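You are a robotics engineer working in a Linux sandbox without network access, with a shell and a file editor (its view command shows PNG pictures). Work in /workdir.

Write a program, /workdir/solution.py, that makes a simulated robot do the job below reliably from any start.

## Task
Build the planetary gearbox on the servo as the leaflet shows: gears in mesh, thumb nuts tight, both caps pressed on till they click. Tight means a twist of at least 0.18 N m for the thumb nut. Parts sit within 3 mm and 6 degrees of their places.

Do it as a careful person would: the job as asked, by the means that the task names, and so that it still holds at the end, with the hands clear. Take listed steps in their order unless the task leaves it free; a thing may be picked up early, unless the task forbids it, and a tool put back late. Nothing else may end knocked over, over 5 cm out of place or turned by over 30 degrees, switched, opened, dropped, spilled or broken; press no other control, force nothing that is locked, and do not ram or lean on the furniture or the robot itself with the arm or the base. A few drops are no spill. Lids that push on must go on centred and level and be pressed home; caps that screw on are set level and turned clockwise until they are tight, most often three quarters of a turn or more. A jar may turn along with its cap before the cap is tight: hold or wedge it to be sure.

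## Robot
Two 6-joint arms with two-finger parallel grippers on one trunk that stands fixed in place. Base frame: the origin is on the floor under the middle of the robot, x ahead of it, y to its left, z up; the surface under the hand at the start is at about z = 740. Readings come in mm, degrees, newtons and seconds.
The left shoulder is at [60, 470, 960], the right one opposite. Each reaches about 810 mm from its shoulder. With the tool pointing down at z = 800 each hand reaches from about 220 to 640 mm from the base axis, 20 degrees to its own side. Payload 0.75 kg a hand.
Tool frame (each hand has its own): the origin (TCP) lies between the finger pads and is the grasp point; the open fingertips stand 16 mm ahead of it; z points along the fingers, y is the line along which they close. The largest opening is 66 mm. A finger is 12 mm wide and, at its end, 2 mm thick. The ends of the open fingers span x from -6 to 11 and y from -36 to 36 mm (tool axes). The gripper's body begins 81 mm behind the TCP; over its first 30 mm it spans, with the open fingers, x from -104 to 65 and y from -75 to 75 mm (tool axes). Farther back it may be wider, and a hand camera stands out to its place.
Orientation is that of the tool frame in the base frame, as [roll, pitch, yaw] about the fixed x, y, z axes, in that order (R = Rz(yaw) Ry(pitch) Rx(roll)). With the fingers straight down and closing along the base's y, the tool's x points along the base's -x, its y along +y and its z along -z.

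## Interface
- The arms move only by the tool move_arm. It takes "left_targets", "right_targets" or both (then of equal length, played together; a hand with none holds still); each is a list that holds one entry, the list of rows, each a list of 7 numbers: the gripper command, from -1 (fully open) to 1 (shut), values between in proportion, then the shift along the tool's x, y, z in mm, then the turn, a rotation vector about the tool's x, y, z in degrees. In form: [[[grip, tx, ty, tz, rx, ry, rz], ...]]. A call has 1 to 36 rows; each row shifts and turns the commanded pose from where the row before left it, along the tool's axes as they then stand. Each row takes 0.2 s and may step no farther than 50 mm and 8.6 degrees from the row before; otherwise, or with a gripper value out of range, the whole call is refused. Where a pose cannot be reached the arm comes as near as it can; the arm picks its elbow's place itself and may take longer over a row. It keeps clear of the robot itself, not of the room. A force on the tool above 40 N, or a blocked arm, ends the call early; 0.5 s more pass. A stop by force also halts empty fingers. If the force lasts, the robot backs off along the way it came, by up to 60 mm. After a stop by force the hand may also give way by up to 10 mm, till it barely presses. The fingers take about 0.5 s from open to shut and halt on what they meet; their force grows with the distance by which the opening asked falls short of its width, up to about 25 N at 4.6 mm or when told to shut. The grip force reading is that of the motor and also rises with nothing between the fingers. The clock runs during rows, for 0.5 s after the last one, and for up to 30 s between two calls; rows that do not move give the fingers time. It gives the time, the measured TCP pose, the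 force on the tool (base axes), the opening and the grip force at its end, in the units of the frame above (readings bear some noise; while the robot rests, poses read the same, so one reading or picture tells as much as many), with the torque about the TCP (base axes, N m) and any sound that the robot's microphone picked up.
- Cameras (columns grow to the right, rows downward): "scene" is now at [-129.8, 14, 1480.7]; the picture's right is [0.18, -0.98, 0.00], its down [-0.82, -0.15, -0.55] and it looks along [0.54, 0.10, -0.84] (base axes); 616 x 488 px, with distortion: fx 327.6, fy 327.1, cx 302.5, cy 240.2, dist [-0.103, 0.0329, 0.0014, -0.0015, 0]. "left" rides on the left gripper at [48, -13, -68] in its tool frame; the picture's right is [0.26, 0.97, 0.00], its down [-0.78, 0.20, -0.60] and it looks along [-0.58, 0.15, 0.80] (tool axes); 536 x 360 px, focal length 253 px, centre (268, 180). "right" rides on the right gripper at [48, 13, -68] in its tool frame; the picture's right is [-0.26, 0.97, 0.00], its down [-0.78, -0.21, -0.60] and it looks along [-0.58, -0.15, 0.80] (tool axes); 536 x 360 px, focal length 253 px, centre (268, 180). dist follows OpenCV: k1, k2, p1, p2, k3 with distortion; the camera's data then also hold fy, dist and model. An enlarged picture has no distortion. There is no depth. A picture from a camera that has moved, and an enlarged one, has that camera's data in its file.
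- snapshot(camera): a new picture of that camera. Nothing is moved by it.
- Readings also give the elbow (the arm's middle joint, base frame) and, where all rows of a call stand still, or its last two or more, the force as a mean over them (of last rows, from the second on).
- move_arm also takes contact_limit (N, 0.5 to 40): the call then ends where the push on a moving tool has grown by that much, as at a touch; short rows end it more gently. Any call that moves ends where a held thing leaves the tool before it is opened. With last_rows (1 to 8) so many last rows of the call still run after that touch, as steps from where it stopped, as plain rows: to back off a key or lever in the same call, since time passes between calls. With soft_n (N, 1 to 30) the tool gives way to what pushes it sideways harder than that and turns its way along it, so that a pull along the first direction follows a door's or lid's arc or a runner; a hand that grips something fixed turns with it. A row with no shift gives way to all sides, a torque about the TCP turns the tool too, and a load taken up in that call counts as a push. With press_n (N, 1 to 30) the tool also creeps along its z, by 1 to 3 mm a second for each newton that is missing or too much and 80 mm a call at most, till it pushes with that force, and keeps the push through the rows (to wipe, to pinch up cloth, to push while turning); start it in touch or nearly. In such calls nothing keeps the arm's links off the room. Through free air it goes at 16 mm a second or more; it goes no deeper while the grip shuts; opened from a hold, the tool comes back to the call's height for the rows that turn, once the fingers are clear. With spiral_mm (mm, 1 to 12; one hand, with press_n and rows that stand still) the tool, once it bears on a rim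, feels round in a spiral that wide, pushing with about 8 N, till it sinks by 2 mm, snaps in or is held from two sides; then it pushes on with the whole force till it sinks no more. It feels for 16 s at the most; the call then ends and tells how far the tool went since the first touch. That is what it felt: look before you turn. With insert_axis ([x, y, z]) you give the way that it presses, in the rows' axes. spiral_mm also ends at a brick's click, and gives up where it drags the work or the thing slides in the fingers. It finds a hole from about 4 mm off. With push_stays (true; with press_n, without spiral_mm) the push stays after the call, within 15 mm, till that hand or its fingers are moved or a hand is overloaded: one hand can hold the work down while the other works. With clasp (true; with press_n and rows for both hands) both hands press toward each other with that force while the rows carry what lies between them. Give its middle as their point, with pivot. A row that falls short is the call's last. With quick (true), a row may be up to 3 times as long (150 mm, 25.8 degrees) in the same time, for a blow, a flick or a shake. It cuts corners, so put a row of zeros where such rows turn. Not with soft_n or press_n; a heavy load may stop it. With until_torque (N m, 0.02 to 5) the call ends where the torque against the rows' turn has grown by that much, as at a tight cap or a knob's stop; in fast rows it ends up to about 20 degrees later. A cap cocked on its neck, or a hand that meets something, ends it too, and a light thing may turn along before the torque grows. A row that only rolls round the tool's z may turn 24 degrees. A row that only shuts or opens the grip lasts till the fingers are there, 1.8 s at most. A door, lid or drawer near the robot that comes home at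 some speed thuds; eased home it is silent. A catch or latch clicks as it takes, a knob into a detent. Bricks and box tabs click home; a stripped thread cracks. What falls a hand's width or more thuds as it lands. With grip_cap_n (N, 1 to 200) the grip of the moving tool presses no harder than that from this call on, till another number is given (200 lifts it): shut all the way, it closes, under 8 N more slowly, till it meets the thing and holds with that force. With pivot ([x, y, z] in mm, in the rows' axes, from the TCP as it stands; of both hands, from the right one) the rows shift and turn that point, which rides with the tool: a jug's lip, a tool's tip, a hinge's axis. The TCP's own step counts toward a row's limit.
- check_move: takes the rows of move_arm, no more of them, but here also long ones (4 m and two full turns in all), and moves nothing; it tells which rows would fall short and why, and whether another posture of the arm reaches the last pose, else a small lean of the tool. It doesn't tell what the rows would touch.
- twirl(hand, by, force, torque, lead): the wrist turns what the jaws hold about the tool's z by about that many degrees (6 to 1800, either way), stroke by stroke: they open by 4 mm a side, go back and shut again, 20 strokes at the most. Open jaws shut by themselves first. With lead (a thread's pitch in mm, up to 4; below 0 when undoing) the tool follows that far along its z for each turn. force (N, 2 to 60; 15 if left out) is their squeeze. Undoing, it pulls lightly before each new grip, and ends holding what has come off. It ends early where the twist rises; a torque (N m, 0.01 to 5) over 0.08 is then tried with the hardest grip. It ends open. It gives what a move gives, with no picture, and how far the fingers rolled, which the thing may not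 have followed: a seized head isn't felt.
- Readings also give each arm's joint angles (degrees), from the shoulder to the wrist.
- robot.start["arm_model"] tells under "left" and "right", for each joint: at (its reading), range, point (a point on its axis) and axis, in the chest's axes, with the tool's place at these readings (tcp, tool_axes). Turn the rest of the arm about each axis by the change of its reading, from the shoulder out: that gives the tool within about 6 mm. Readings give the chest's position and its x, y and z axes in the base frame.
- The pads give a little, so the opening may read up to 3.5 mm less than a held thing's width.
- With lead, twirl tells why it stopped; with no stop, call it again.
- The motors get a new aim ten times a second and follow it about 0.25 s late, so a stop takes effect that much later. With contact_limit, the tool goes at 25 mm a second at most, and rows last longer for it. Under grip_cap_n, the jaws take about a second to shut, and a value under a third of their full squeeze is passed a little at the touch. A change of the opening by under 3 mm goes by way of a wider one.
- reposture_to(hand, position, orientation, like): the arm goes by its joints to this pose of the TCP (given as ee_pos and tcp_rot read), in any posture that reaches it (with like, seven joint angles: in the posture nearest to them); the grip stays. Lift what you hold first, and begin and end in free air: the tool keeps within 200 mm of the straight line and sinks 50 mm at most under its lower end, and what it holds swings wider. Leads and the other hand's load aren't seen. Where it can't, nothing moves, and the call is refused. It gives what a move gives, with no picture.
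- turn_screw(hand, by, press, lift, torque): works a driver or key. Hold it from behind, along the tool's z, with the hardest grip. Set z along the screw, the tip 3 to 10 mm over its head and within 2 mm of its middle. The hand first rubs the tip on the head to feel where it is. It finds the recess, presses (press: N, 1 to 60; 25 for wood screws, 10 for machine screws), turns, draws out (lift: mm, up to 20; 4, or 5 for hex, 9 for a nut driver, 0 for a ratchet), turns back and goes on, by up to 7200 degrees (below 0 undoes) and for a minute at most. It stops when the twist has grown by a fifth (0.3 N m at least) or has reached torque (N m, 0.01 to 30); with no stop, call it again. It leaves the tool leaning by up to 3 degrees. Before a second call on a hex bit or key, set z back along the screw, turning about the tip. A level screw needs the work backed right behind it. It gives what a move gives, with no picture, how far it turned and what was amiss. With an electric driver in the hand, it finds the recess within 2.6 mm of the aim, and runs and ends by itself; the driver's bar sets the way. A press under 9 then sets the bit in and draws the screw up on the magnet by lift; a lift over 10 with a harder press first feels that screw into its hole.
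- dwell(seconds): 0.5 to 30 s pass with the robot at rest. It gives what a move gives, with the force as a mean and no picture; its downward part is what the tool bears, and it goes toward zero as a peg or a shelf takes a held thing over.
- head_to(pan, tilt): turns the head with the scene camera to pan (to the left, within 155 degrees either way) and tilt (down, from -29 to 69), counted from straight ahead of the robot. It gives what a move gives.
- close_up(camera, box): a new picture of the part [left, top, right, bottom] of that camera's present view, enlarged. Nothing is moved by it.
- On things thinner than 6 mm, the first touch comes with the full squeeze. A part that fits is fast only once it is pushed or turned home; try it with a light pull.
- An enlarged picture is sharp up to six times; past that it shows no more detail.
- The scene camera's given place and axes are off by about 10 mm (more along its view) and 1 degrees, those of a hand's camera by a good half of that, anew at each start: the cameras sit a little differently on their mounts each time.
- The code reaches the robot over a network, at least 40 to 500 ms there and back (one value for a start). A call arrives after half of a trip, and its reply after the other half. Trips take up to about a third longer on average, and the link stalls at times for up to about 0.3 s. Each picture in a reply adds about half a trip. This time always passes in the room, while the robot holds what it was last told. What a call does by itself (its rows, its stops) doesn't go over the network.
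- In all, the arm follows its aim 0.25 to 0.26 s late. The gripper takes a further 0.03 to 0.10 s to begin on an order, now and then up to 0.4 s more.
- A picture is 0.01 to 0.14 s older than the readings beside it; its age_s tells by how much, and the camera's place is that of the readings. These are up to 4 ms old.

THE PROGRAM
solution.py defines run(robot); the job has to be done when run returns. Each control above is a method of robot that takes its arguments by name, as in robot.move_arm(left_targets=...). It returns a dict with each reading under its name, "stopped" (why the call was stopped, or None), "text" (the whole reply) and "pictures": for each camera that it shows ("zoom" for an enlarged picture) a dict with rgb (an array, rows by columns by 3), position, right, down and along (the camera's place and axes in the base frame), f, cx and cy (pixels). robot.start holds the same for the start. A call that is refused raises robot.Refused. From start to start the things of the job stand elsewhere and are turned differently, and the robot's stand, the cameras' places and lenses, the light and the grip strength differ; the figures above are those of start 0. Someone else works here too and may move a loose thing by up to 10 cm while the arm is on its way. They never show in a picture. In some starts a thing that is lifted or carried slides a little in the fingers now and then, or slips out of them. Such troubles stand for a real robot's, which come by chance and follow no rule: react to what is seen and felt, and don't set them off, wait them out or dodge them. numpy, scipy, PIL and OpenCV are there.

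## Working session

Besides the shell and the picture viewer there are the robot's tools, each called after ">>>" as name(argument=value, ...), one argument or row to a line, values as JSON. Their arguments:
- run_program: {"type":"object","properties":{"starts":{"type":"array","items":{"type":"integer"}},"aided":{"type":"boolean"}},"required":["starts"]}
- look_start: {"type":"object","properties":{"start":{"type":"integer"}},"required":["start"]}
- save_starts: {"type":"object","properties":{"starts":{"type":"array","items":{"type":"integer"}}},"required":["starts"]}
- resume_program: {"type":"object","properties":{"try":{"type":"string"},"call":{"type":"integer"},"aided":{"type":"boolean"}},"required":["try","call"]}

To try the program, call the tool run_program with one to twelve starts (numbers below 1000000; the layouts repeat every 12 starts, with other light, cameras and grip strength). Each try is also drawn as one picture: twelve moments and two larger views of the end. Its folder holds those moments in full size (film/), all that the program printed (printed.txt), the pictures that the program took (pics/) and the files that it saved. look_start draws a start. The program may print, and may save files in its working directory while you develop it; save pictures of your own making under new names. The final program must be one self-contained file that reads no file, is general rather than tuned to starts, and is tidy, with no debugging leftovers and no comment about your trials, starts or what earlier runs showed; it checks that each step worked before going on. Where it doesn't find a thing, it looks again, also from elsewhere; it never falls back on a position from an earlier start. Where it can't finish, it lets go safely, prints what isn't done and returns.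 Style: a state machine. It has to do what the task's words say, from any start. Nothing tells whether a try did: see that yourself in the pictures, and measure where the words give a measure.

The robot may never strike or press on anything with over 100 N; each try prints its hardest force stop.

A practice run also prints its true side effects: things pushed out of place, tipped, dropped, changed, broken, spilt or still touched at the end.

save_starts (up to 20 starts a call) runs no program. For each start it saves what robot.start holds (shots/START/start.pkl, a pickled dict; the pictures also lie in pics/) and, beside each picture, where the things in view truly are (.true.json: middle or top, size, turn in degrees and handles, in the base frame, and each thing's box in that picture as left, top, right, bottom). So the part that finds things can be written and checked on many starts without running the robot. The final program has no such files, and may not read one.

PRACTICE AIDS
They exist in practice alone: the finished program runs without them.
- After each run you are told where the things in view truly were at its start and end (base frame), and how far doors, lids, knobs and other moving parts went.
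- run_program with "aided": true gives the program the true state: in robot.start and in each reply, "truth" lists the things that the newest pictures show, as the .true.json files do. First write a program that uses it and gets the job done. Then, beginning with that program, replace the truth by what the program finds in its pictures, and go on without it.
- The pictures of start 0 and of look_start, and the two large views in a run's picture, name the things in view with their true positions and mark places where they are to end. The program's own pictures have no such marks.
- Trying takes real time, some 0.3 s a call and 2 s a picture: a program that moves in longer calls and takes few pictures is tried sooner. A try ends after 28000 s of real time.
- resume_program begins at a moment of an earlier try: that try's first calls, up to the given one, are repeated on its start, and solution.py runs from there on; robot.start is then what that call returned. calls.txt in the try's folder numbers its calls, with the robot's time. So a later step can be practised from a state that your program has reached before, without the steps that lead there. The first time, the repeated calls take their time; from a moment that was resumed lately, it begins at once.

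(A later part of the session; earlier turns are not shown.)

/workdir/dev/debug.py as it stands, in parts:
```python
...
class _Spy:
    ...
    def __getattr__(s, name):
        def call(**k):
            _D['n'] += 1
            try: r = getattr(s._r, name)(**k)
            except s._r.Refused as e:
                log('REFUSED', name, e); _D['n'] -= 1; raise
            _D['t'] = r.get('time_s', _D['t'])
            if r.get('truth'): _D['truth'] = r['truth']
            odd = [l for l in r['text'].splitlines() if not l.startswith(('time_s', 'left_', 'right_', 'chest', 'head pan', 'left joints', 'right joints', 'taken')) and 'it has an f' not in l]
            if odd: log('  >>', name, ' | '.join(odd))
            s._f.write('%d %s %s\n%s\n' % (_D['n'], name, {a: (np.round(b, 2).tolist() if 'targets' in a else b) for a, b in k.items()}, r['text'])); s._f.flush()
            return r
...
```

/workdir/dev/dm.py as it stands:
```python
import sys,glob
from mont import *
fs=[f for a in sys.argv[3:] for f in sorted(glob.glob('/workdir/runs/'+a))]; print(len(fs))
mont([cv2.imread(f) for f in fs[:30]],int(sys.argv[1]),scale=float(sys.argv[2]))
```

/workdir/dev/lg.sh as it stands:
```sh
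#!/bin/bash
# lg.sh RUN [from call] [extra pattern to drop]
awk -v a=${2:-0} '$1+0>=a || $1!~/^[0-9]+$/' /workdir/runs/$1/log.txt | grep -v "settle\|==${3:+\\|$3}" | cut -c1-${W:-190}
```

```bash
cd /workdir/dev; for s in 12 13 15 20; do echo "--- $s"; grep "TROUBLE\|REFUSED\|>>\|real \|Error" ../runs/021_start$s/log.txt | cut -c1-170 | head -40; done
```

```text
--- 12
 308  501.6   >> move_arm heard: snap
 429  709.1   >> move_arm stopped in row 8 (right hand): the held thing left the tool; the commanded pose is now the measured one
 429  709.1 TROUBLE the right arm was stopped on its way
 546  908.7   >> move_arm stopped in row 33 (left hand): the torque grew by the amount asked; the commanded pose is now the measured one
 588  962.2   >> move_arm stops so far: 1, the hardest at 40 N | stopped in row 2 (left hand): the force on the tool passed its limit at 40 N (the readings are from after
 589  963.2   >> move_arm stops so far: 1, the hardest at 40 N
 590  964.3   >> move_arm stops so far: 1, the hardest at 40 N
 591  966.3   >> move_arm stops so far: 1, the hardest at 40 N
 592  972.7   >> move_arm stops so far: 1, the hardest at 40 N
 593  975.7   >> move_arm stops so far: 1, the hardest at 40 N
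 594  976.5   >> move_arm stops so far: 1, the hardest at 40 N
 595  978.2   >> move_arm stops so far: 1, the hardest at 40 N
 596  981.6   >> move_arm stops so far: 1, the hardest at 40 N
 598  982.9   >> move_arm stops so far: 1, the hardest at 40 N
 599  983.9   >> move_arm stops so far: 1, the hardest at 40 N
 600  985.1   >> move_arm stops so far: 1, the hardest at 40 N
 601  988.8   >> move_arm stops so far: 1, the hardest at 40 N
 602  989.6   >> move_arm stops so far: 1, the hardest at 40 N
 603  990.6   >> move_arm stops so far: 1, the hardest at 40 N
 604  994.3   >> move_arm stops so far: 1, the hardest at 40 N
 606  995.7   >> move_arm stops so far: 1, the hardest at 40 N
 607  996.9   >> move_arm stops so far: 1, the hardest at 40 N
 608 1000.3   >> move_arm stops so far: 1, the hardest at 40 N
 609 1001.1   >> move_arm stops so far: 1, the hardest at 40 N
 610 1002.4   >> move_arm stops so far: 1, the hardest at 40 N
 611 1005.9   >> move_arm stops so far: 1, the hardest at 40 N
 613 1007.2   >> move_arm stops so far: 1, the hardest at 40 N
 614 1008.4   >> move_arm stops so far: 1, the hardest at 40 N
 615 1012.0   >> move_arm stops so far: 1, the hardest at 40 N
 616 1012.9   >> move_arm stops so far: 1, the hardest at 40 N
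 617 1013.9   >> move_arm stops so far: 1, the hardest at 40 N
 618 1017.3   >> move_arm stops so far: 1, the hardest at 40 N
 620 1018.6   >> move_arm stops so far: 1, the hardest at 40 N
 621 1019.6   >> move_arm stops so far: 1, the hardest at 40 N
 622 1020.8   >> move_arm stops so far: 1, the hardest at 40 N
 623 1024.2   >> move_arm stops so far: 1, the hardest at 40 N
 624 1025.1   >> move_arm stops so far: 1, the hardest at 40 N
 625 1026.1   >> move_arm stops so far: 1, the hardest at 40 N
 626 1029.5   >> move_arm stops so far: 1, the hardest at 40 N
 628 1030.8   >> move_arm stops so far: 1, the hardest at 40 N
--- 13
 347  615.1   >> move_arm heard: snap
 589 1087.8   >> move_arm stopped in row 28 (left hand): the torque grew by the amount asked; the commanded pose is now the measured one
 688 1265.9   >> move_arm stopped in row 4 (left hand): the torque grew by the amount asked; the commanded pose is now the measured one
 782 1431.3   >> move_arm stopped in row 28 (left hand): the torque grew by the amount asked; the commanded pose is now the measured one
 842 1531.3 TROUBLE the spacer sleeve is not where it was seen
1557 2823.4 TROUBLE the spacer sleeve is not where it was seen
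1574 2847.4 TROUBLE the spacer sleeve is not where it was seen
1747 3150.9   >> move_arm heard: snap
1753 3163.0 real 8282 s, cpu 173 s
--- 15
  96  144.2 TROUBLE the ring gear does not go on
 117  172.1 TROUBLE the ring gear does not go on
 237  358.0 TROUBLE the planet gear is not where it was seen
 250  367.2 TROUBLE the planet gear cannot be brought within reach
 261  374.3 TROUBLE the planet gear cannot be brought within reach
 272  381.3 TROUBLE the planet gear cannot be brought within reach
 282  387.1 TROUBLE the planet gear cannot be brought within reach
 292  392.8 TROUBLE the planet gear cannot be brought within reach
 301  397.5 TROUBLE the planet gear cannot be brought within reach
 303  402.0 real 751 s, cpu 39 s
--- 20
 355  617.9   >> move_arm heard: snap
 520  896.4 TROUBLE the thumb nut does not show on its stud
 593 1022.5   >> move_arm stopped in row 26 (left hand): the torque grew by the amount asked; the commanded pose is now the measured one
 710 1214.8   >> move_arm stopped in row 4 (left hand): the torque grew by the amount asked; the commanded pose is now the measured one
 749 1259.1 TROUBLE the thumb nut cannot be brought within reach
 772 1278.9 TROUBLE the thumb nut cannot be brought within reach
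 795 1299.1 TROUBLE the thumb nut cannot be brought within reach
 821 1324.6 TROUBLE the thumb nut is not where it was seen
 844 1344.9 TROUBLE the thumb nut cannot be brought within reach
 866 1363.5 TROUBLE the thumb nut cannot be brought within reach
 888 1382.3 TROUBLE the thumb nut cannot be brought within reach
 892 1389.1 real 2500 s, cpu 78 s
```

```bash
cd /workdir/dev; sed -i "s/if not l.startswith(('time_s'/if not l.startswith(('stops so far', 'time_s'/" debug.py; W=210 ./lg.sh 021_start15 0 "view \|fingers" | awk '$1<260'
```

```text
  16   14.2 find servo 0.83 1.00 [506.32 126.27 768.8 ] 97.42
  42   67.2 calibration [0.3 0.5 0.5 1.1 0.9 0.6 0.8 0.9 0.8 1.  1.  0.7 0.9 0.9 0.5] [ -1.4    0.23   0.2    3.8   -0.95  -1.29   0.57   6.61  -9.23  -0.28   0.13   0.39   1.24   0.8   -0.37  -3.6   -1.11  -2.
  43   67.2 track servo 0.84 1.00 [ 0.11 -0.15 -0.1  -0.05 -0.02 -0.08]
  49   67.2 survey cover[608. -65. 755.] 0.91; ring ge[536. 298. 754.] 0.89; encoder[329. -27. 744.] 0.88; magnet [513. 428. 752.] 0.86; spacer [347. 306. 751.] 0.78; thumb n[349. 233. 743.] 0.76; flanged[328. 
  52   76.3 servo 0.80 0.61 shift [-0.2   0.38  0.5   0.01 -0.06 -0.04]
  57   88.5 brace [ 442.   -101.    757.42] [ 441.85 -101.13  761.29] [-6.9 -7.3 20.3]
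  62   99.2 shifted [-35.74  36.35   0.  ] [-35.86  33.93   0.67] [ 8.  -6.3 -5.4] [('gearbox s', [466.0, 149.0, 794.0], 0, 9.0)] [('ring gear', [533.0, 300.0, 758.0], 0, -131.0)]
  67  105.1 servo 0.78 0.60 shift [-0.06  0.1  -0.89  0.12 -0.1   0.92]
  72  114.5 track servo 0.85 1.00 [ 0.38 -1.42  0.42  0.02 -0.03  0.13]
  78  114.5 survey cover[609. -64. 755.] 0.91; encoder[329. -27. 744.] 0.88; ring ge[536. 299. 754.] 0.87; magnet [513. 429. 752.] 0.87; spacer [347. 306. 751.] 0.78; thumb n[349. 233. 743.] 0.76; sun gea[425. 
  78  114.5 grasp left ring gear [536.27 299.35 753.57] -19.72 0 0.27 line_up
  81  122.7 inspect ring gear 0.74 moved [-1.55 -0.52  0.54] lean 0.07 z -0.06
  84  127.3 gripped 10.20 26.20 [-0.48 -0.06 -0.3  -0.02 -0.11 -0.2 ]
  88  133.5 load 0.73 0.25 shift [ 0.14 -0.1   0.14 -0.16  0.92  0.14] pose [ -0.02  -0.    -1.     2.61 -48.57  22.52]
  89  133.5 servo 0.60 0.45 shift [ 0.25 -1.16  0.75  0.06 -0.15  0.06]
  96  144.2 lower ring gear 41.78 0.00 foot [-0.14 -0.27 44.29] lean 0.21 [0.1 0.1 4.5] 10.20
  96  144.2 TROUBLE the ring gear does not go on
 103  154.4 track servo 0.84 1.00 [ 0.04 -0.28 -0.2   0.07 -0.03  0.07]
 109  154.4 survey cover[609. -64. 755.] 0.91; encoder[329. -27. 744.] 0.88; magnet [513. 429. 752.] 0.87; spacer [347. 306. 751.] 0.78; thumb n[349. 233. 743.] 0.76; flanged[328. 142. 747.] 0.75; sun gea[425. 
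 112  163.8 load 0.75 0.25 shift [ 0.14 -0.01  0.07 -0.12  0.48  0.21] pose [ -0.03  -0.    -1.     3.01 -48.54  22.67]
 113  163.8 servo 0.65 0.50 shift [-0.19 -0.14 -0.15  0.02 -0.02  0.09]
 117  172.1 lower ring gear 43.28 0.00 foot [-0.17  0.07 44.44] lean 0.08 [0.3 0.2 3.7] 10.20
 117  172.1 TROUBLE the ring gear does not go on
 124  182.1 track servo 0.84 1.00 [ 0.24 -0.06  0.03  0.08 -0.03 -0.03]
 130  182.1 survey cover[609. -64. 755.] 0.91; encoder[329. -27. 744.] 0.88; magnet [513. 429. 752.] 0.87; spacer [347. 306. 751.] 0.78; thumb n[349. 233. 743.] 0.76; flanged[328. 142. 747.] 0.74; sun gea[425. 
 133  191.3 load 0.75 0.25 shift [ 0.04 -0.    0.06 -0.05 -0.02  0.06] pose [ -0.03  -0.01  -1.     3.1  -48.54  22.77]
 134  191.3 servo 0.65 0.49 shift [0.39 0.34 0.1  0.18 0.07 0.23]
 138  199.0 lower ring gear 41.97 0.00 foot [-0.84 -0.42 43.85] lean 0.08 [-1.3  0.6  8.5] 10.20
 141  202.3 servo 0.70 0.47 shift [-0.12 -0.35  0.01  0.09 -0.24 -0.29]
 142  202.3 seated ring gear 0.84 82.22 1.00 [-0.09  0.05  0.06] 0.48
 142  202.3 [('gearbox s', [466.0, 149.0, 794.0], 0, 9.0)] [('ring gear', [466.0, 149.0, 802.0], 0, -139.0)]
 142  202.3 grasp left flanged bush [327.77 141.91 747.17] -35.78 0 0.88 line_up
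 145  206.1 inspect flanged bush 0.81 moved [-0.65 -1.48  1.3 ] lean 0.37 z -7.95
 149  212.1 gripped 10.70 26.10 [ 0.13 -0.32  0.6   0.16 -0.11  0.23]
 153  220.8 load 0.70 0.47 shift [ 0.16  0.21 -0.63 -0.38 -0.16  0.19] pose [ 0.   -0.01 -1.    1.54  0.3  24.77]
 154  220.8 servo 0.79 0.55 shift [ 0.02  0.12  0.67  0.21 -0.04  0.01]
 159  228.0 lower flanged bush 66.44 0.00 foot [ 0.2   0.11 66.64] lean 0.28 [0.1 0.1 0.7] 10.70
 160  230.0 lower flanged bush 57.64 0.00 foot [ 0.43  0.74 55.87] lean 0.34 [-0.4 -0.3  0.7] 10.70
 161  231.9 lower flanged bush 46.87 0.00 foot [-0.12  0.21 47.18] lean 0.37 [-1.4  0.   6.7] 10.80
 164  235.3 servo 0.78 0.59 shift [ 0.21 -0.02 -0.28  0.18 -0.18  0.03]
 165  235.3 seated flanged bush 0.76 134.01 1.00 [-0.08 -0.08 -0.75] 0.03
 165  235.3 [('gearbox s', [466.0, 149.0, 794.0], 0, 9.0)] [('flanged b', [284.0, 306.0, 751.0], 0, 44.0), ('flanged b', [462.0, 179.0, 808.0], 0, 81.0), ('flanged b', [407.0, 393.0, 760.0], 0, 160.0)]
 165  235.3 grasp left flanged bush [408.77 391.55 756.11] -12.69 0 0.24 line_up
 168  242.5 inspect flanged bush 0.70 moved [0.49 0.22 0.61] lean 0.53 z 0.30
 173  249.3 gripped 10.90 26.00 [-0.59 -0.5  -0.6  -0.27 -0.33  0.32]
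 177  259.1 load 0.68 0.50 shift [-0.32  0.16 -1.02 -0.6   0.09  0.27] pose [-0.01 -0.01 -1.    1.94  0.33 25.58]
 178  259.1 servo 0.83 0.51 shift [-0.51  0.13 -0.02  0.06 -0.08  0.06]
 181  264.1 lower flanged bush 65.83 0.00 foot [-0.42  0.59 65.68] lean 0.19 [ 0.2 -0.5  1.3] 10.90
 182  266.1 lower flanged bush 56.68 0.00 foot [-0.34  0.78 55.74] lean 0.28 [-0.6 -0.4  0.5] 10.90
 183  268.1 lower flanged bush 46.74 0.00 foot [-0.54  0.32 47.48] lean 0.29 [-0.8  0.3  6. ] 10.90
 186  271.4 servo 0.77 0.56 shift [-0.07  0.26  0.21  0.12 -0.1  -0.01]
 187  271.4 seated flanged bush 0.77 136.76 0.71 [ 0.25 -0.14 -0.12] 0.34
 187  271.4 [('gearbox s', [466.0, 149.0, 794.0], 0, 9.0)] [('flanged b', [284.0, 306.0, 751.0], 0, 44.0), ('flanged b', [462.0, 179.0, 808.0], 0, 81.0), ('flanged b', [443.0, 131.0, 808.0], 0, 32.0)]
 187  271.4 grasp left flanged bush [287.52 305.68 747.13] -35.84 0 1.81 line_up
 190  277.7 inspect flanged bush 0.76 moved [-0.63 -1.66  0.87] lean 0.73 z -8.41
 193  282.4 gripped 10.80 25.50 [-0.81 -0.3   0.51  0.09 -0.14  0.5 ]
 197  289.3 load 0.73 0.48 shift [-0.52  0.19 -1.2  -0.54 -0.27  0.32] pose [ 0.   -0.01 -1.    1.79  0.33 24.3 ]
 198  289.3 servo 0.83 0.55 shift [ 0.09 -0.16 -0.22  0.17 -0.25 -0.1 ]
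 202  295.0 lower flanged bush 68.38 0.00 foot [ 0.48 -0.42 69.22] lean 0.27 [ 1.4 -2.4  2.1] 10.80
 203  297.0 lower flanged bush 60.22 0.00 foot [ 0.25 -0.15 60.28] lean 0.25 [ 2.  -1.2  0.9] 10.80
 204  299.0 lower flanged bush 51.28 0.00 foot [ 0.16 -0.29 51.61] lean 0.31 [ 1.1 -0.6  0.7] 10.80
 205  300.7 lower flanged bush 44.50 0.00 foot [-0.23 -0.59 47.07] lean 0.21 [-0.5 -0.3 10.9] 10.80
 208  304.1 servo 0.82 0.60 shift [ 0.15 -0.19 -0.4   0.18 -0.25 -0.04]
 209  304.1 seated flanged bush 0.75 130.89 1.00 [0.17 0.47 0.77] 0.24
 209  304.1 [('gearbox s', [466.0, 149.0, 794.0], 0, 9.0)] [('flanged b', [494.0, 138.0, 808.0], 0, 59.0), ('flanged b', [462.0, 179.0, 808.0], 0, 81.0), ('flanged b', [443.0, 131.0, 808.0], 0, 32.0)]
 209  304.1 grasp left planet gear [608.75 429.07 756.58] 70.72 0 2.45 line_up
 212  310.9 inspect planet gear 0.59 moved [-0.71  1.16  0.36] lean 1.26 z 0.52
 216  316.7 gripped 18.60 25.40 [-0.56 -0.84 -1.16  0.32  0.04  0.23]
 220  323.9 load 0.67 0.70 shift [ 0.97  0.06 -0.73 -0.25 -1.51  0.09] pose [ 0.03 -0.01 -1.    2.5   0.15 30.97]
 221  323.9 servo 0.79 0.47 shift [ 0.02  0.17  0.66  0.11 -0.16 -0.03]
 226  330.5 lower planet gear 66.94 0.00 foot [ 1.57 -1.99 70.16] lean 0.11 [-2.7  1.6 10.7] 18.60
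 227  337.1 lower planet gear 64.16 1.20 foot [ 0.96 -0.34 65.1 ] lean 0.38 [ 4.3 -3.1 -0.6] 18.60
 228  339.1 lower planet gear 56.10 0.00 foot [-1.54 -0.46 58.77] lean 0.60 [ 1.8 -1.2  4.3] 18.60
 229  345.7 lower planet gear 52.77 1.20 foot [-1.41 -0.46 55.99] lean 0.50 [ 1.6 -1.9 -0.6] 18.60
 230  347.6 lower planet gear 46.99 0.00 foot [-0.83  0.39 49.62] lean 0.06 [-1.3  0.4  6.5] 18.60
 233  351.0 servo 0.71 0.64 shift [ 0.31 -0.25 -0.13  0.27 -0.31  0.03]
 234  351.0 seated planet gear 0.62 128.23 0.79 [0.58 0.4  0.12] 0.64
 234  351.0 [('gearbox s', [466.0, 149.0, 794.0], 0, 9.0)] [('planet ge', [461.0, 179.0, 809.0], 0, -16.0), ('planet ge', [656.0, 161.0, 760.0], 0, -117.0), ('planet ge', [757.0, 404.0, 751.0], 0, 73.0)]
 234  351.0 grasp left planet gear [758.43 402.51 747.59] 9.47 34 10.83 land
 237  358.0 inspect planet gear 0.20 moved [13.63 -6.58 18.66] lean 14.39 z 10.18
 237  358.0 TROUBLE the planet gear is not where it was seen
 244  367.2 track servo 0.71 1.00 [-0.19  0.19 -0.59  0.33 -0.03  0.05]
 250  367.2 survey cover[609. -64. 755.] 0.91; encoder[329. -27. 744.] 0.88; magnet [513. 429. 752.] 0.87; spacer [347. 306. 751.] 0.78; thumb n[349. 233. 743.] 0.76; sun gea[425. 311. 761.] 0.74; spacer [ 552.
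 250  367.2 TROUBLE the planet gear cannot be brought within reach
 255  374.3 track servo 0.71 1.00 [-0.18  0.25 -0.54  0.33 -0.03  0.04]
```

View /workdir/runs/021_start15/film.png

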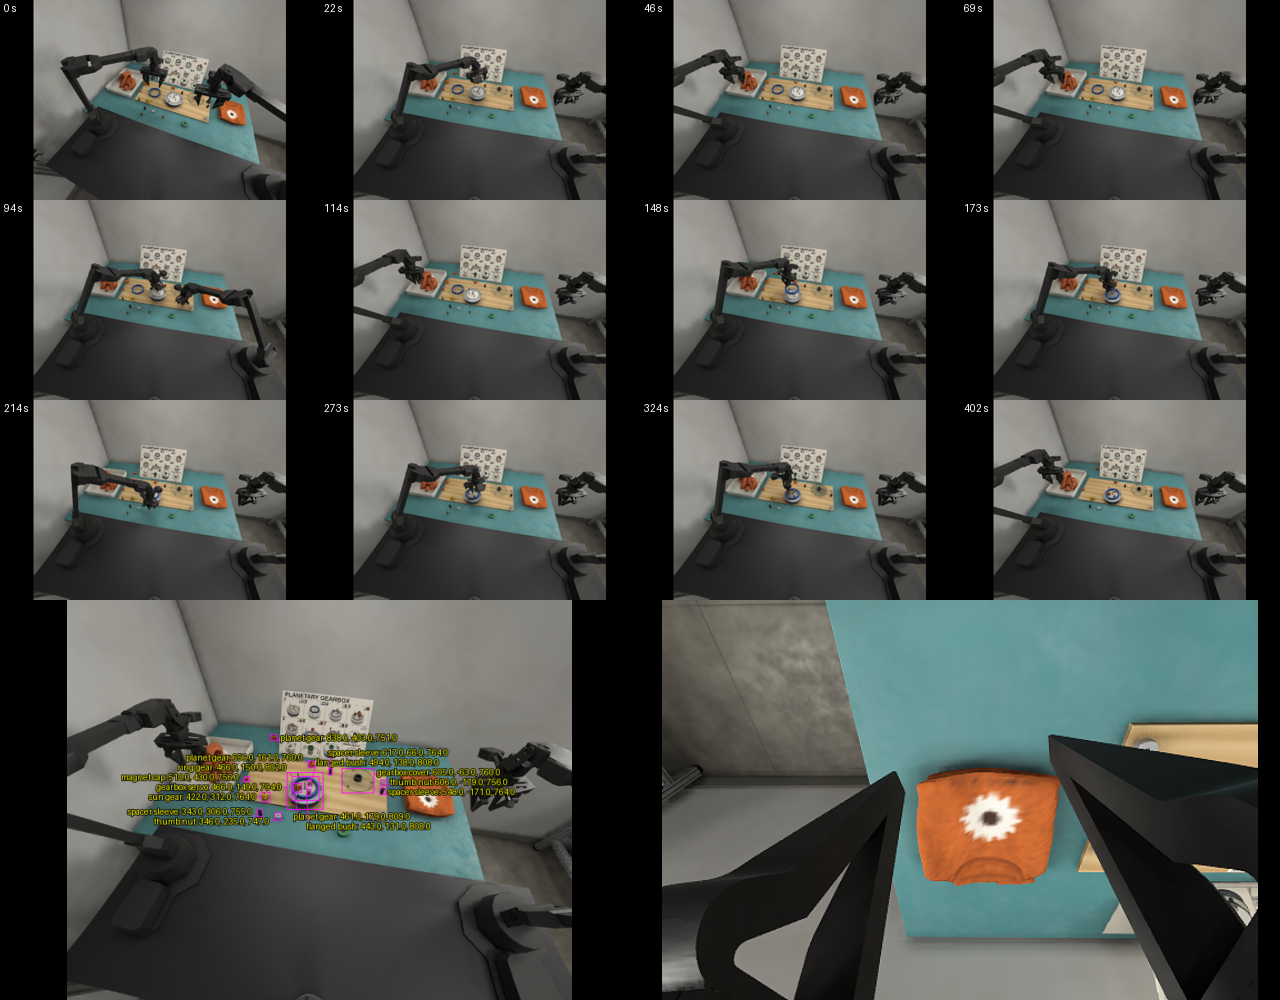

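```bash
cd /workdir/dev; python3 dm.py 3 1 '021_start15/dbg/0237*.jpg'; W=200 ./lg.sh 021_start12 415 "view \|fingers\|stops so far: 1, the hardest at 40 N$" | cut -c1-200 | awk '$1<700'
```

```text
1
 415  682.3 lower spacer sleeve 46.96 0.00 foot [-1.2   0.39 44.6 ] lean 0.07 [ 0.2 -0.3  0.8] 13.60
 416  683.9 lower spacer sleeve 40.50 0.00 foot [-0.91 -0.27 42.85] lean 0.07 [-3.9  3.   7.8] 13.60
 419  687.3 servo 0.59 0.53 shift [-0.68  0.14 -0.45  0.14  0.47  0.22]
 420  687.3 seated spacer sleeve 0.87 155.54 0.81 [-0.3  -0.1  -0.95] 0.72
 420  687.3 [('gearbox s', [477.0, 172.0, 794.0], 0, -90.0)] [('spacer sl', [413.0, 171.0, 808.0], 0, -76.0), ('spacer sl', [509.0, 228.0, 808.0], 0, 14.0), ('spacer sl', [510.0, 116.0, 808.0], 0, 72.
 420  687.3 grasp right cover [ 611.26 -125.09  756.24] 32.02 24 3.66 land
 425  701.2 inspect cover 0.87 moved [ 1.14 -0.11  0.15] lean 0.35 z -0.59
 428  706.6 gripped 35.00 33.80 [-0.87 -0.26 -0.47  0.04 -0.14  0.14]
 429  709.1   >> move_arm stopped in row 8 (right hand): the held thing left the tool; the commanded pose is now the measured one
 429  709.1 TROUBLE the right arm was stopped on its way
 436  718.0 track servo 0.64 1.00 [ 0.5  -0.23 -0.44  0.02  0.15 -0.24]
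 442  718.0 survey cover[ 601. -132.  756.] 0.91; encoder[289. -34. 745.] 0.89; thumb n[349. -39. 744.] 0.78; thumb n[442. -94. 753.] 0.68; thumb n[479. 315. 753.] 0.67; thumb n[656.  91. 753.] 0.22;
 442  718.0 grasp right cover [ 600.94 -132.09  756.21] 31.98 24 3.66 land
 445  728.0 inspect cover 0.86 moved [0.79 0.16 0.  ] lean 0.37 z -0.77
 448  733.3 gripped 35.10 33.10 [-2.31 -0.68  0.21  0.19 -0.29 -0.05]
 449  735.5 landing 10.34 [302.   108.   737.28] [ 61.96  56.38  58.92  19.69  47.12 -44.87]
 452  740.8 load 0.76 0.48 shift [-1.84 -0.12  0.11  0.33 -0.02  0.07] pose [-0.41  0.   -0.91  8.47 -0.17 24.35]
 454  744.1 put down [-1.71 -1.76  0.46  0.21 -0.31  0.34] [-2.6 -4.1  2.1]
 456  748.3 grasp left cover [303.55 110.1  747.98] 4.06 0 1.96 line_up
 461  759.8 inspect cover 0.90 moved [3.45 1.18 0.94] lean 0.33 z -8.06
 467  768.3 gripped 35.20 33.30 [ 0.45  1.3   0.68 -0.14 -0.11  0.06]
 471  775.9 load 0.87 0.58 shift [ 0.11 -0.12 -0.41 -0.18  0.23  0.1 ] pose [-0.01 -0.   -1.    1.25 -0.08 22.9 ]
 472  775.9 servo 0.51 0.50 shift [ 0.33 -0.54  0.36  0.48 -0.14  0.01]
 477  783.6 lower cover 78.83 0.00 foot [ 0.13  0.29 78.37] lean 0.20 [1.  0.3 0.2] 35.20
 478  785.4 lower cover 70.50 0.00 foot [ 0.64 -1.35 73.33] lean 0.35 [-1.7  1.3  9.4] 35.20
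 481  788.5 servo 0.48 0.83 shift [ 0.26 -0.09  0.01  0.65  0.13 -0.01]
 482  788.5 seated cover 0.86 305.83 1.00 [-0.21 -0.5  -1.27] 0.43
 482  788.5 [('gearbox s', [477.0, 172.0, 794.0], 0, -90.0)] [('gearbox c', [477.0, 171.0, 834.0], 0, -90.0)]
 482  788.5 grasp left thumb nut [349.21 -38.7  744.13] -60.40 0 0.59 line_up
 485  794.4 inspect thumb nut 0.74 moved [-0.07 -0.    1.67] lean 0.54 z -7.47
 493  804.5 gripped 24.60 33.10 [ 0.4   0.19 -0.83  0.18 -0.07 -0.18]
 497  815.0 load 0.71 0.69 shift [ 1.22 -0.01  0.66 -0.03  0.73 -0.  ] pose [-0.01 -0.   -1.    0.96 -0.   22.  ]
 498  815.0 servo 0.53 0.56 shift [ 0.76 -1.04  1.11  0.75  0.15 -0.49]
 502  821.6 lower thumb nut 83.00 0.00 foot [ 0.15  0.26 82.82] lean 0.25 [0.7 0.1 5.8] 24.20
 503  827.7 lower thumb nut 83.00 1.20 foot [ 0.51  0.08 82.99] lean 0.12 [ 3.1 -2.2  0.3] 24.20
 504  831.1 stroke True 322.21 -0.05 [ 3.6 -1.1 -6.1] 24.20
 508  836.6 nut 83.60 0.68 [-0.06  0.64 -1.33] [('gearbox s', [477.0, 172.0, 794.0], 0, -90.0)] [('thumb nut', [509.0, 227.0, 839.0], 0, -53.0)]
 511  843.3 stroke True 319.54 -0.02 [ 3.6 -1.7  0.3] 25.00
 515  848.9 nut 82.72 0.71 [-0.19  0.88 -1.34] [('gearbox s', [477.0, 172.0, 794.0], 0, -89.0)] [('thumb nut', [508.0, 228.0, 838.0], 0, -13.0)]
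 517  853.8 stroke True 319.58 -0.01 [ 0.7 -0.2 -0.4] 24.70
 521  859.4 nut 81.83 0.71 [-0.74  0.24 -1.32] [('gearbox s', [477.0, 172.0, 794.0], 0, -89.0)] [('thumb nut', [508.0, 228.0, 837.0], 0, 28.0)]
 523  865.8 stroke True 319.39 0.01 [ 0.9 -0.7  0.6] 24.20
 527  871.3 nut 80.94 0.71 [-0.3   0.95 -1.42] [('gearbox s', [477.0, 173.0, 794.0], 0, -89.0)] [('thumb nut', [508.0, 229.0, 836.0], 0, 69.0)]
 530  877.2 stroke True 319.26 -0.03 [-0.1 -0.1  1.5] 24.80
 534  882.7 nut 80.06 0.72 [ 0.03  0.16 -1.2 ] [('gearbox s', [477.0, 173.0, 794.0], 0, -89.0)] [('thumb nut', [508.0, 229.0, 836.0], 0, 109.0)]
 537  888.6 stroke True 319.46 -0.03 [-0.9 -0.4 -0.3] 24.60
 541  894.1 nut 79.17 0.70 [-1.72  1.75 -1.16] [('gearbox s', [477.0, 174.0, 794.0], 0, -88.0)] [('thumb nut', [507.0, 231.0, 835.0], 0, 150.0)]
 546  908.7   >> move_arm stopped in row 33 (left hand): the torque grew by the amount asked; the commanded pose is now the measured one
 546  908.7 stroke False 306.54 0.15 [ 2.5 -1.  -0.6] 24.10
 550  913.0 nut 78.50 0.63 [-0.36  1.   -1.48] [('gearbox s', [477.0, 175.0, 794.0], 0, -87.0)] [('thumb nut', [506.0, 232.0, 834.0], 0, -156.0)]
 558  922.8 tighten [0.21 0.08 0.27] [-1.9  0.3  0.2] 23.90
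 562  926.7 nut 78.50 0.70 [ 0.1  -0.25 -1.28] [('gearbox s', [477.0, 175.0, 794.0], 0, -87.0)] [('thumb nut', [506.0, 232.0, 834.0], 0, -171.0)]
 567  933.5 tighten [0.25 0.25 0.4 ] [-4.9  1.9  1.3] 24.00
 571  937.3 servo 0.44 0.36 shift [ 1.12 -0.39 -1.08  1.13 -0.44  1.93]
 572  937.3 seated thumb nut 0.67 110.74 0.90 [-0.81  1.06 -0.84] 0.38
 572  937.3 [('gearbox s', [477.0, 175.0, 794.0], 0, -87.0)] [('thumb nut', [481.0, 309.0, 756.0], 0, 139.0), ('thumb nut', [507.0, 232.0, 834.0], 0, -178.0)]
 572  937.3 grasp left thumb nut [478.82 314.89 753.05] -5.35 0 0.62 line_up
 575  944.3 inspect thumb nut 0.73 moved [-0.44 -0.17  1.94] lean 0.20 z 1.72
 581  952.3 gripped 24.50 33.50 [ 0.5  -0.41 -0.55 -0.2  -0.06  0.07]
 585  959.2 load 0.70 0.69 shift [ 0.15 -0.11  0.63  0.05  0.56  0.03] pose [-0.01  0.   -1.   -0.24 -0.12 21.69]
 586  959.2 servo 0.51 0.41 shift [ 0.34  1.47 -0.94 -0.78 -0.34  0.25]
 588  962.2   >> move_arm stops so far: 1, the hardest at 40 N | stopped in row 2 (left hand): the force on the tool passed its limit at 40 N (the readings are from after the stop); the commanded pose
 591  966.3 lower thumb nut 83.00 0.00 foot [ 1.59 -0.55 87.17] lean 0.23 [-0.9  0.6  7.5] 24.00
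 592  972.7 lower thumb nut 83.00 1.20 foot [ 0.49  0.28 88.32] lean 0.08 [ 3.5 -3.  -1.5] 24.00
 593  975.7 stroke True 241.42 0.01 [ 2.7 -1.4 -0.6] 24.00
 597  981.6 nut 83.83 0.65 [-0.56 -0.97  1.38] [('gearbox s', [477.0, 176.0, 794.0], 0, -87.0)] [('thumb nut', [413.0, 173.0, 840.0], 0, -58.0)]
 601  988.8 stroke True 318.73 -0.00 [ 0.1 -0.2  5.2] 24.70
 605  994.3 nut 82.94 0.67 [-0.26  0.45  1.61] [('gearbox s', [477.0, 176.0, 794.0], 0, -88.0)] [('thumb nut', [413.0, 173.0, 839.0], 0, -17.0)]
 608 1000.3 stroke True 319.57 -0.02 [-0.9 -0.5  2.3] 24.30
 612 1005.9 nut 82.06 0.66 [0.31 0.02 1.41] [('gearbox s', [477.0, 176.0, 794.0], 0, -88.0)] [('thumb nut', [413.0, 173.0, 838.0], 0, 25.0)]
 615 1012.0 stroke True 319.66 -0.01 [-1.8 -0.8  4.4] 24.60
 619 1017.3 nut 81.17 0.66 [-0.4   0.35  1.37] [('gearbox s', [477.0, 176.0, 794.0], 0, -88.0)] [('thumb nut', [413.0, 174.0, 837.0], 0, 66.0)]
 623 1024.2 stroke True 319.58 0.01 [-0.1  0.9  8.7] 24.80
 627 1029.5 nut 80.28 0.66 [-0.29  0.66  1.58] [('gearbox s', [476.0, 176.0, 794.0], 0, -88.0)] [('thumb nut', [412.0, 174.0, 836.0], 0, 107.0)]
 630 1036.0 stroke True 319.43 -0.02 [-4.1  3.9 10.1] 24.30
 634 1041.6 nut 79.39 0.65 [-1.19  1.45  1.58] [('gearbox s', [475.0, 176.0, 794.0], 0, -90.0)] [('thumb nut', [411.0, 176.0, 835.0], 0, 147.0)]
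 640 1054.5 stroke True 319.02 -0.05 [ 1.  -1.7 -0.6] 24.30
 644 1060.0 nut 78.51 0.65 [ 1.34 -1.05  1.38] [('gearbox s', [477.0, 175.0, 794.0], 0, -90.0)] [('thumb nut', [413.0, 175.0, 835.0], 0, -173.0)]
 647 1069.6   >> move_arm stops so far: 1, the hardest at 40 N | stopped in row 28 (left hand): the torque grew by the amount asked; the commanded pose is now the measured one
 647 1069.6 stroke False 261.53 0.14 [ 0.2 -0.7  0.3] 24.10
 651 1073.5 nut 78.50 0.71 [0.04 0.26 0.73] [('gearbox s', [476.0, 175.0, 794.0], 0, -90.0)] [('thumb nut', [412.0, 175.0, 834.0], 0, -69.0)]
 655 1079.2 tighten [0.13 0.27 0.37] [-1.6  0.5 -0.7] 24.20
 659 1082.7 nut 78.50 0.68 [-0.12 -0.21  0.74] [('gearbox s', [476.0, 175.0, 794.0], 0, -90.0)] [('thumb nut', [412.0, 175.0, 834.0], 0, -92.0)]
 664 1089.5 tighten [0.15 0.3  0.42] [-2.8  1.6  6.2] 24.50
 668 1093.1 servo 0.47 0.63 shift [ 0.08 -1.25  0.16  0.79 -0.34 -1.24]
 669 1093.1 seated thumb nut 0.69 118.57 0.38 [-0.74  1.3   0.43] 0.54
 669 1093.1 [('gearbox s', [477.0, 175.0, 794.0], 0, -90.0)] [('thumb nut', [413.0, 175.0, 834.0], 0, -97.0), ('thumb nut', [508.0, 231.0, 834.0], 0, 180.0)]
 669 1093.1 grasp right thumb nut [442.08 -94.15 753.12] 44.52 0 0.06 land
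 674 1105.4 inspect thumb nut 0.71 moved [ 3.82 -2.06  0.22] lean 0.69 z 0.07
 677 1109.9 gripped 24.00 32.70 [ 0.42  0.61  0.72 -0.04 -0.06 -0.17]
 678 1112.2 landing 3.22 [362.    -0.   737.28] [56.12 55.67 58.02  1.21 67.74 -2.5 ]
 681 1116.2 load 0.72 0.66 shift [ 0.47 -0.02 -0.4   0.32  0.48 -0.  ] pose [-0.01  0.01 -1.    0.13 -0.06 19.39]
 683 1119.4 put down [ 0.02 -0.16 -0.96  0.08  0.01 -0.06] [-1.8 -4.1  7.8]
 685 1123.5 grasp left thumb nut [362.15  -0.12 744.28] -57.29 0 0.22 line_up
 690 1134.8 inspect thumb nut 0.72 moved [0.93 1.6  1.63] lean 0.60 z -7.37
 698 1144.8 gripped 24.40 32.90 [-0.71  0.14 -1.54 -0.   -0.36 -0.14]
```

View /tmp/m.png

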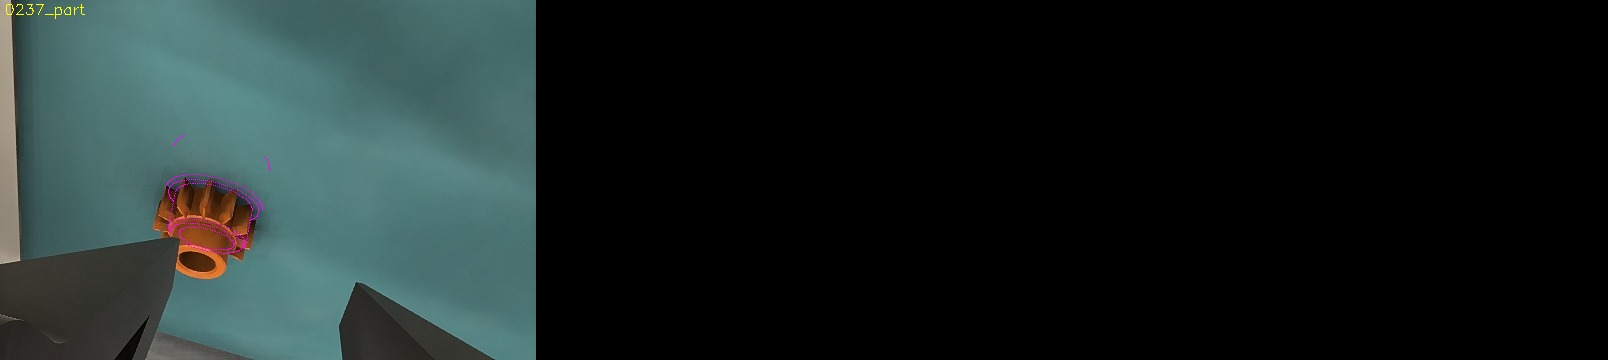

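```bash
cd /workdir/dev; awk '$1>=585 && $1<=592' ../runs/021_start12/log.txt | cut -c1-250; grep -A8 "^58[789] " ../runs/021_start12/replies.txt | grep -v "right_\|elbow\|grasp" | cut -c1-400;  W=200 ./lg.sh 021_start12 700 "view \|fingers\|stops so far: 1, the hardest at 40 N$" | sed 's/stops so far: 1, the hardest at 40 N | //' | cut -c1-170 | head -60
```

```text
 585  959.2 load 0.70 0.69 shift [ 0.15 -0.11  0.63  0.05  0.56  0.03] pose [-0.01  0.   -1.   -0.24 -0.12 21.69]
 586  959.2 servo 0.51 0.41 shift [ 0.34  1.47 -0.94 -0.78 -0.34  0.25]
 587  961.2    settle [-1.76 -0.1  -2.83] 0.76 [ 0.01 -0.46  0.18 -0.38 -0.38  0.35] [ 1  1  1 -1 -1  1]
 588  962.2   >> move_arm stops so far: 1, the hardest at 40 N | stopped in row 2 (left hand): the force on the tool passed its limit at 40 N (the readings are from after the stop); the commanded pose is now the measured one
 588  962.2    settle [-0.81 -1.5  -2.5 ] 0.28 [-0.17 -0.45  0.23 -0.1  -0.04 -0.12] [0 0 0 0 0 0]
 589  963.2   >> move_arm stops so far: 1, the hardest at 40 N
 589  963.2    settle [ 3.04 -1.26  9.09] 1.21 [ 0.24  1.    0.23 -0.28 -0.07  0.15] [-1 -1  1  0  0  0]
 590  964.3   >> move_arm stops so far: 1, the hardest at 40 N
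 590  964.3    settle [0.37 0.75 1.35] 0.39 [ 0.24  0.13  0.06 -0.33 -0.23  0.14] [1 1 1 0 0 0]
 590  964.3 == start_nut
 591  966.3   >> move_arm stops so far: 1, the hardest at 40 N
 591  966.3 lower thumb nut 83.00 0.00 foot [ 1.59 -0.55 87.17] lean 0.23 [-0.9  0.6  7.5] 24.00
 592  972.7   >> move_arm stops so far: 1, the hardest at 40 N
 592  972.7 lower thumb nut 83.00 1.20 foot [ 0.49  0.28 88.32] lean 0.08 [ 3.5 -3.  -1.5] 24.00
 592  972.7 == screw
587 move_arm {'left_targets': [[[1.0, -1.63, 1.63, 9.31, -0.38, -0.29, -0.23], [1.0, -1.33, -0.19, 2.94, 0.31, -0.35, -0.23], [1.0, -0.0, -0.0, -0.0, 0.0, 0.0, 0.0]]]}
time_s: 961.2
left_ee_pos: [409.7, 172.7, 858.8]
left_tcp_rot: [-178.9, -3.8, -135.0]
left_wrist_force: [-2.1, 1.0, 10.8]
left_moment: [0.08, 0.07, -0.02]
left_width: 24.5
left_joint angles: [38.7, 27.5, 0.0, 90.4, 4.5, 61.5, 81.6]
--
588 move_arm {'left_targets': [[[1.0, -3.04, -9.11, -23.1, 3.21, -0.35, -0.23], [1.0, 0.0, -0.0, 0.0, -0.0, -0.0, -0.0]]]}
time_s: 962.2
left_ee_pos: [410.5, 171.4, 859.1]
left_tcp_rot: [-178.6, -3.5, -134.8]
left_wrist_force: [-0.5, 0.0, -0.1]
left_moment: [0.06, -0.01, -0.03]
left_width: 24.1
left_joint angles: [38.8, 27.5, 0.0, 90.4, 4.2, 61.1, 82.0]
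--
589 move_arm {'left_targets': [[[1.0, -2.56, -3.28, -18.44, 2.24, -0.25, -0.27], [1.0, 0.0, -0.0, 0.0, -0.0, 0.0, 0.0]]]}
time_s: 963.2
left_ee_pos: [414.1, 172.0, 870.8]
left_tcp_rot: [-177.1, -3.5, -134.7]
left_wrist_force: [1.9, -1.8, -2.0]
left_moment: [0.01, -0.04, -0.01]
left_width: 24.1
left_joint angles: [38.4, 26.1, 0.0, 90.4, 4.4, 61.2, 81.8]
 702 1154.5 load 0.69 0.68 shift [-0.81 -0.09 -0.53 -0.14  0.12 -0.04] pose [-0.01 -0.   -1.    0.06 -0.07 21.5 ]
 703 1154.5 servo 0.61 0.39 shift [-0.97 -0.41 -0.6   0.88 -0.08 -0.6 ]
 711 1164.8 lower thumb nut 83.00 0.00 foot [-0.5  -0.71 84.99] lean 0.08 [-1.1 -0.5 13.3] 24.20
 712 1170.8 lower thumb nut 83.00 1.20 foot [-0.73 -0.59 85.43] lean 0.44 [ 1.  -1.6 -4.7] 24.10
 713 1174.2 stroke True 317.81 -0.04 [-1.3  1.6 -2. ] 24.10
 717 1179.9 nut 83.62 0.25 [-2.3  -1.81  0.52] [('gearbox s', [476.0, 174.0, 794.0], 0, -90.0)] []
 717 1179.9 TROUBLE the thumb nut does not show on its stud
 725 1193.0 track servo 0.59 1.00 [ 2.74  0.48 -2.83  0.35 -0.21 -0.08]
 731 1193.0 survey encoder[289. -34. 745.] 0.89; thumb n[536. 101. 753.] 0.70;
 731 1193.0 grasp left thumb nut [535.79 100.67 753.3 ] -142.84 -42 556.49 land
 735 1207.7 inspect thumb nut 0.66 moved [ 3.74 -0.45 -3.3 ] lean 0.85 z -3.28
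 742 1215.9 TROUBLE the left arm cannot get there
 751 1231.5 track servo 0.59 1.00 [ 2.6  10.71 -2.67  0.29 -0.18 -0.26]
 753 1231.5 find servo 0.59 1.00 [477.68 192.05 743.06] 0.59
 759 1231.5 survey encoder[289. -34. 745.] 0.89; thumb n[535. 110. 753.] 0.72; flanged[429. 235. 757.] 0.30;
 759 1231.5 grasp left thumb nut [535.45 109.93 753.17] 127.84 0 16.93 line_up
 762 1247.4 inspect thumb nut 0.68 moved [ 4.61  0.09 -2.8 ] lean 0.51 z -2.91
 762 1247.4 TROUBLE the left arm cannot get there
 769 1259.4 track servo 0.59 1.00 [ 0.38  0.08 -3.58  0.34 -0.23 -0.03]
 775 1259.4 survey encoder[289. -34. 745.] 0.89; thumb n[535. 110. 753.] 0.73; flanged[428. 234. 757.] 0.30; thumb n[663. 173. 753.] 0.22;
 775 1259.4 grasp left thumb nut [535.43 109.94 753.18] 127.84 0 16.95 line_up
 778 1271.5 inspect thumb nut 0.67 moved [ 4.73  0.25 -2.63] lean 0.41 z -2.72
 778 1271.5 TROUBLE the left arm cannot get there
 784 1282.3 track servo 0.59 1.00 [ 0.38  0.09 -3.57  0.34 -0.23 -0.03]
 790 1282.3 survey encoder[289. -34. 745.] 0.89; thumb n[535. 110. 753.] 0.72; flanged[428. 234. 757.] 0.33; thumb n[663. 173. 753.] 0.22;
 790 1282.3 grasp left thumb nut [535.43 109.93 753.17] 127.84 0 16.94 line_up
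 793 1295.0 inspect thumb nut 0.68 moved [ 4.65  0.11 -2.79] lean 0.39 z -2.90
 793 1295.0 TROUBLE the left arm cannot get there
 799 1306.3 track servo 0.59 1.00 [ 0.46  0.1  -3.65  0.34 -0.23 -0.03]
 805 1306.3 survey encoder[289. -34. 745.] 0.89; thumb n[535. 110. 753.] 0.72; flanged[428. 237. 757.] 0.31; thumb n[663. 173. 753.] 0.22;
 805 1306.3 grasp left thumb nut [535.43 109.95 753.18] 127.84 0 16.99 line_up
 808 1319.1 inspect thumb nut 0.78 moved [ 4.04  1.48 -2.47] lean 23.55 z -1.98
 808 1319.1 rethink the thumb nut lies otherwise than it seemed
 808 1319.1 grasp left thumb nut [539.47 111.43 750.71] 128.19 -24 13.81 land
 811 1322.0 inspect thumb nut 0.68 moved [ 0.95 -1.36 -0.28] lean 0.50 z -2.84
 811 1322.0 rethink the thumb nut lies otherwise than it seemed
 811 1322.0 grasp left thumb nut [540.42 110.12 750.43] -141.86 -42 449.71 land
 815 1334.3 inspect thumb nut 0.68 moved [-0.25  0.24  0.06] lean 0.85 z -2.78
 830 1352.0 gripped 0.10 25.90 [-6.7   5.85 -8.69 -0.9   0.36  1.17]
 837 1360.2   >> move_arm stops so far: 2, the hardest at 40 N | stopped in row 4 (left hand): the arm was blocked; the commanded pose is now the measured one
 837 1360.2 TROUBLE the left arm was stopped on its way
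 838 1361.5   >> move_arm stops so far: 2, the hardest at 40 N
 839 1362.3   >> move_arm stops so far: 2, the hardest at 40 N
 840 1365.9   >> move_arm stops so far: 2, the hardest at 40 N
 841 1366.8   >> reposture_to stops so far: 2, the hardest at 40 N
 842 1374.6   >> move_arm stops so far: 2, the hardest at 40 N
 843 1375.5   >> move_arm stops so far: 2, the hardest at 40 N
 844 1376.3   >> move_arm stops so far: 2, the hardest at 40 N
 844 1376.3 real 3138 s, cpu 69 s
```

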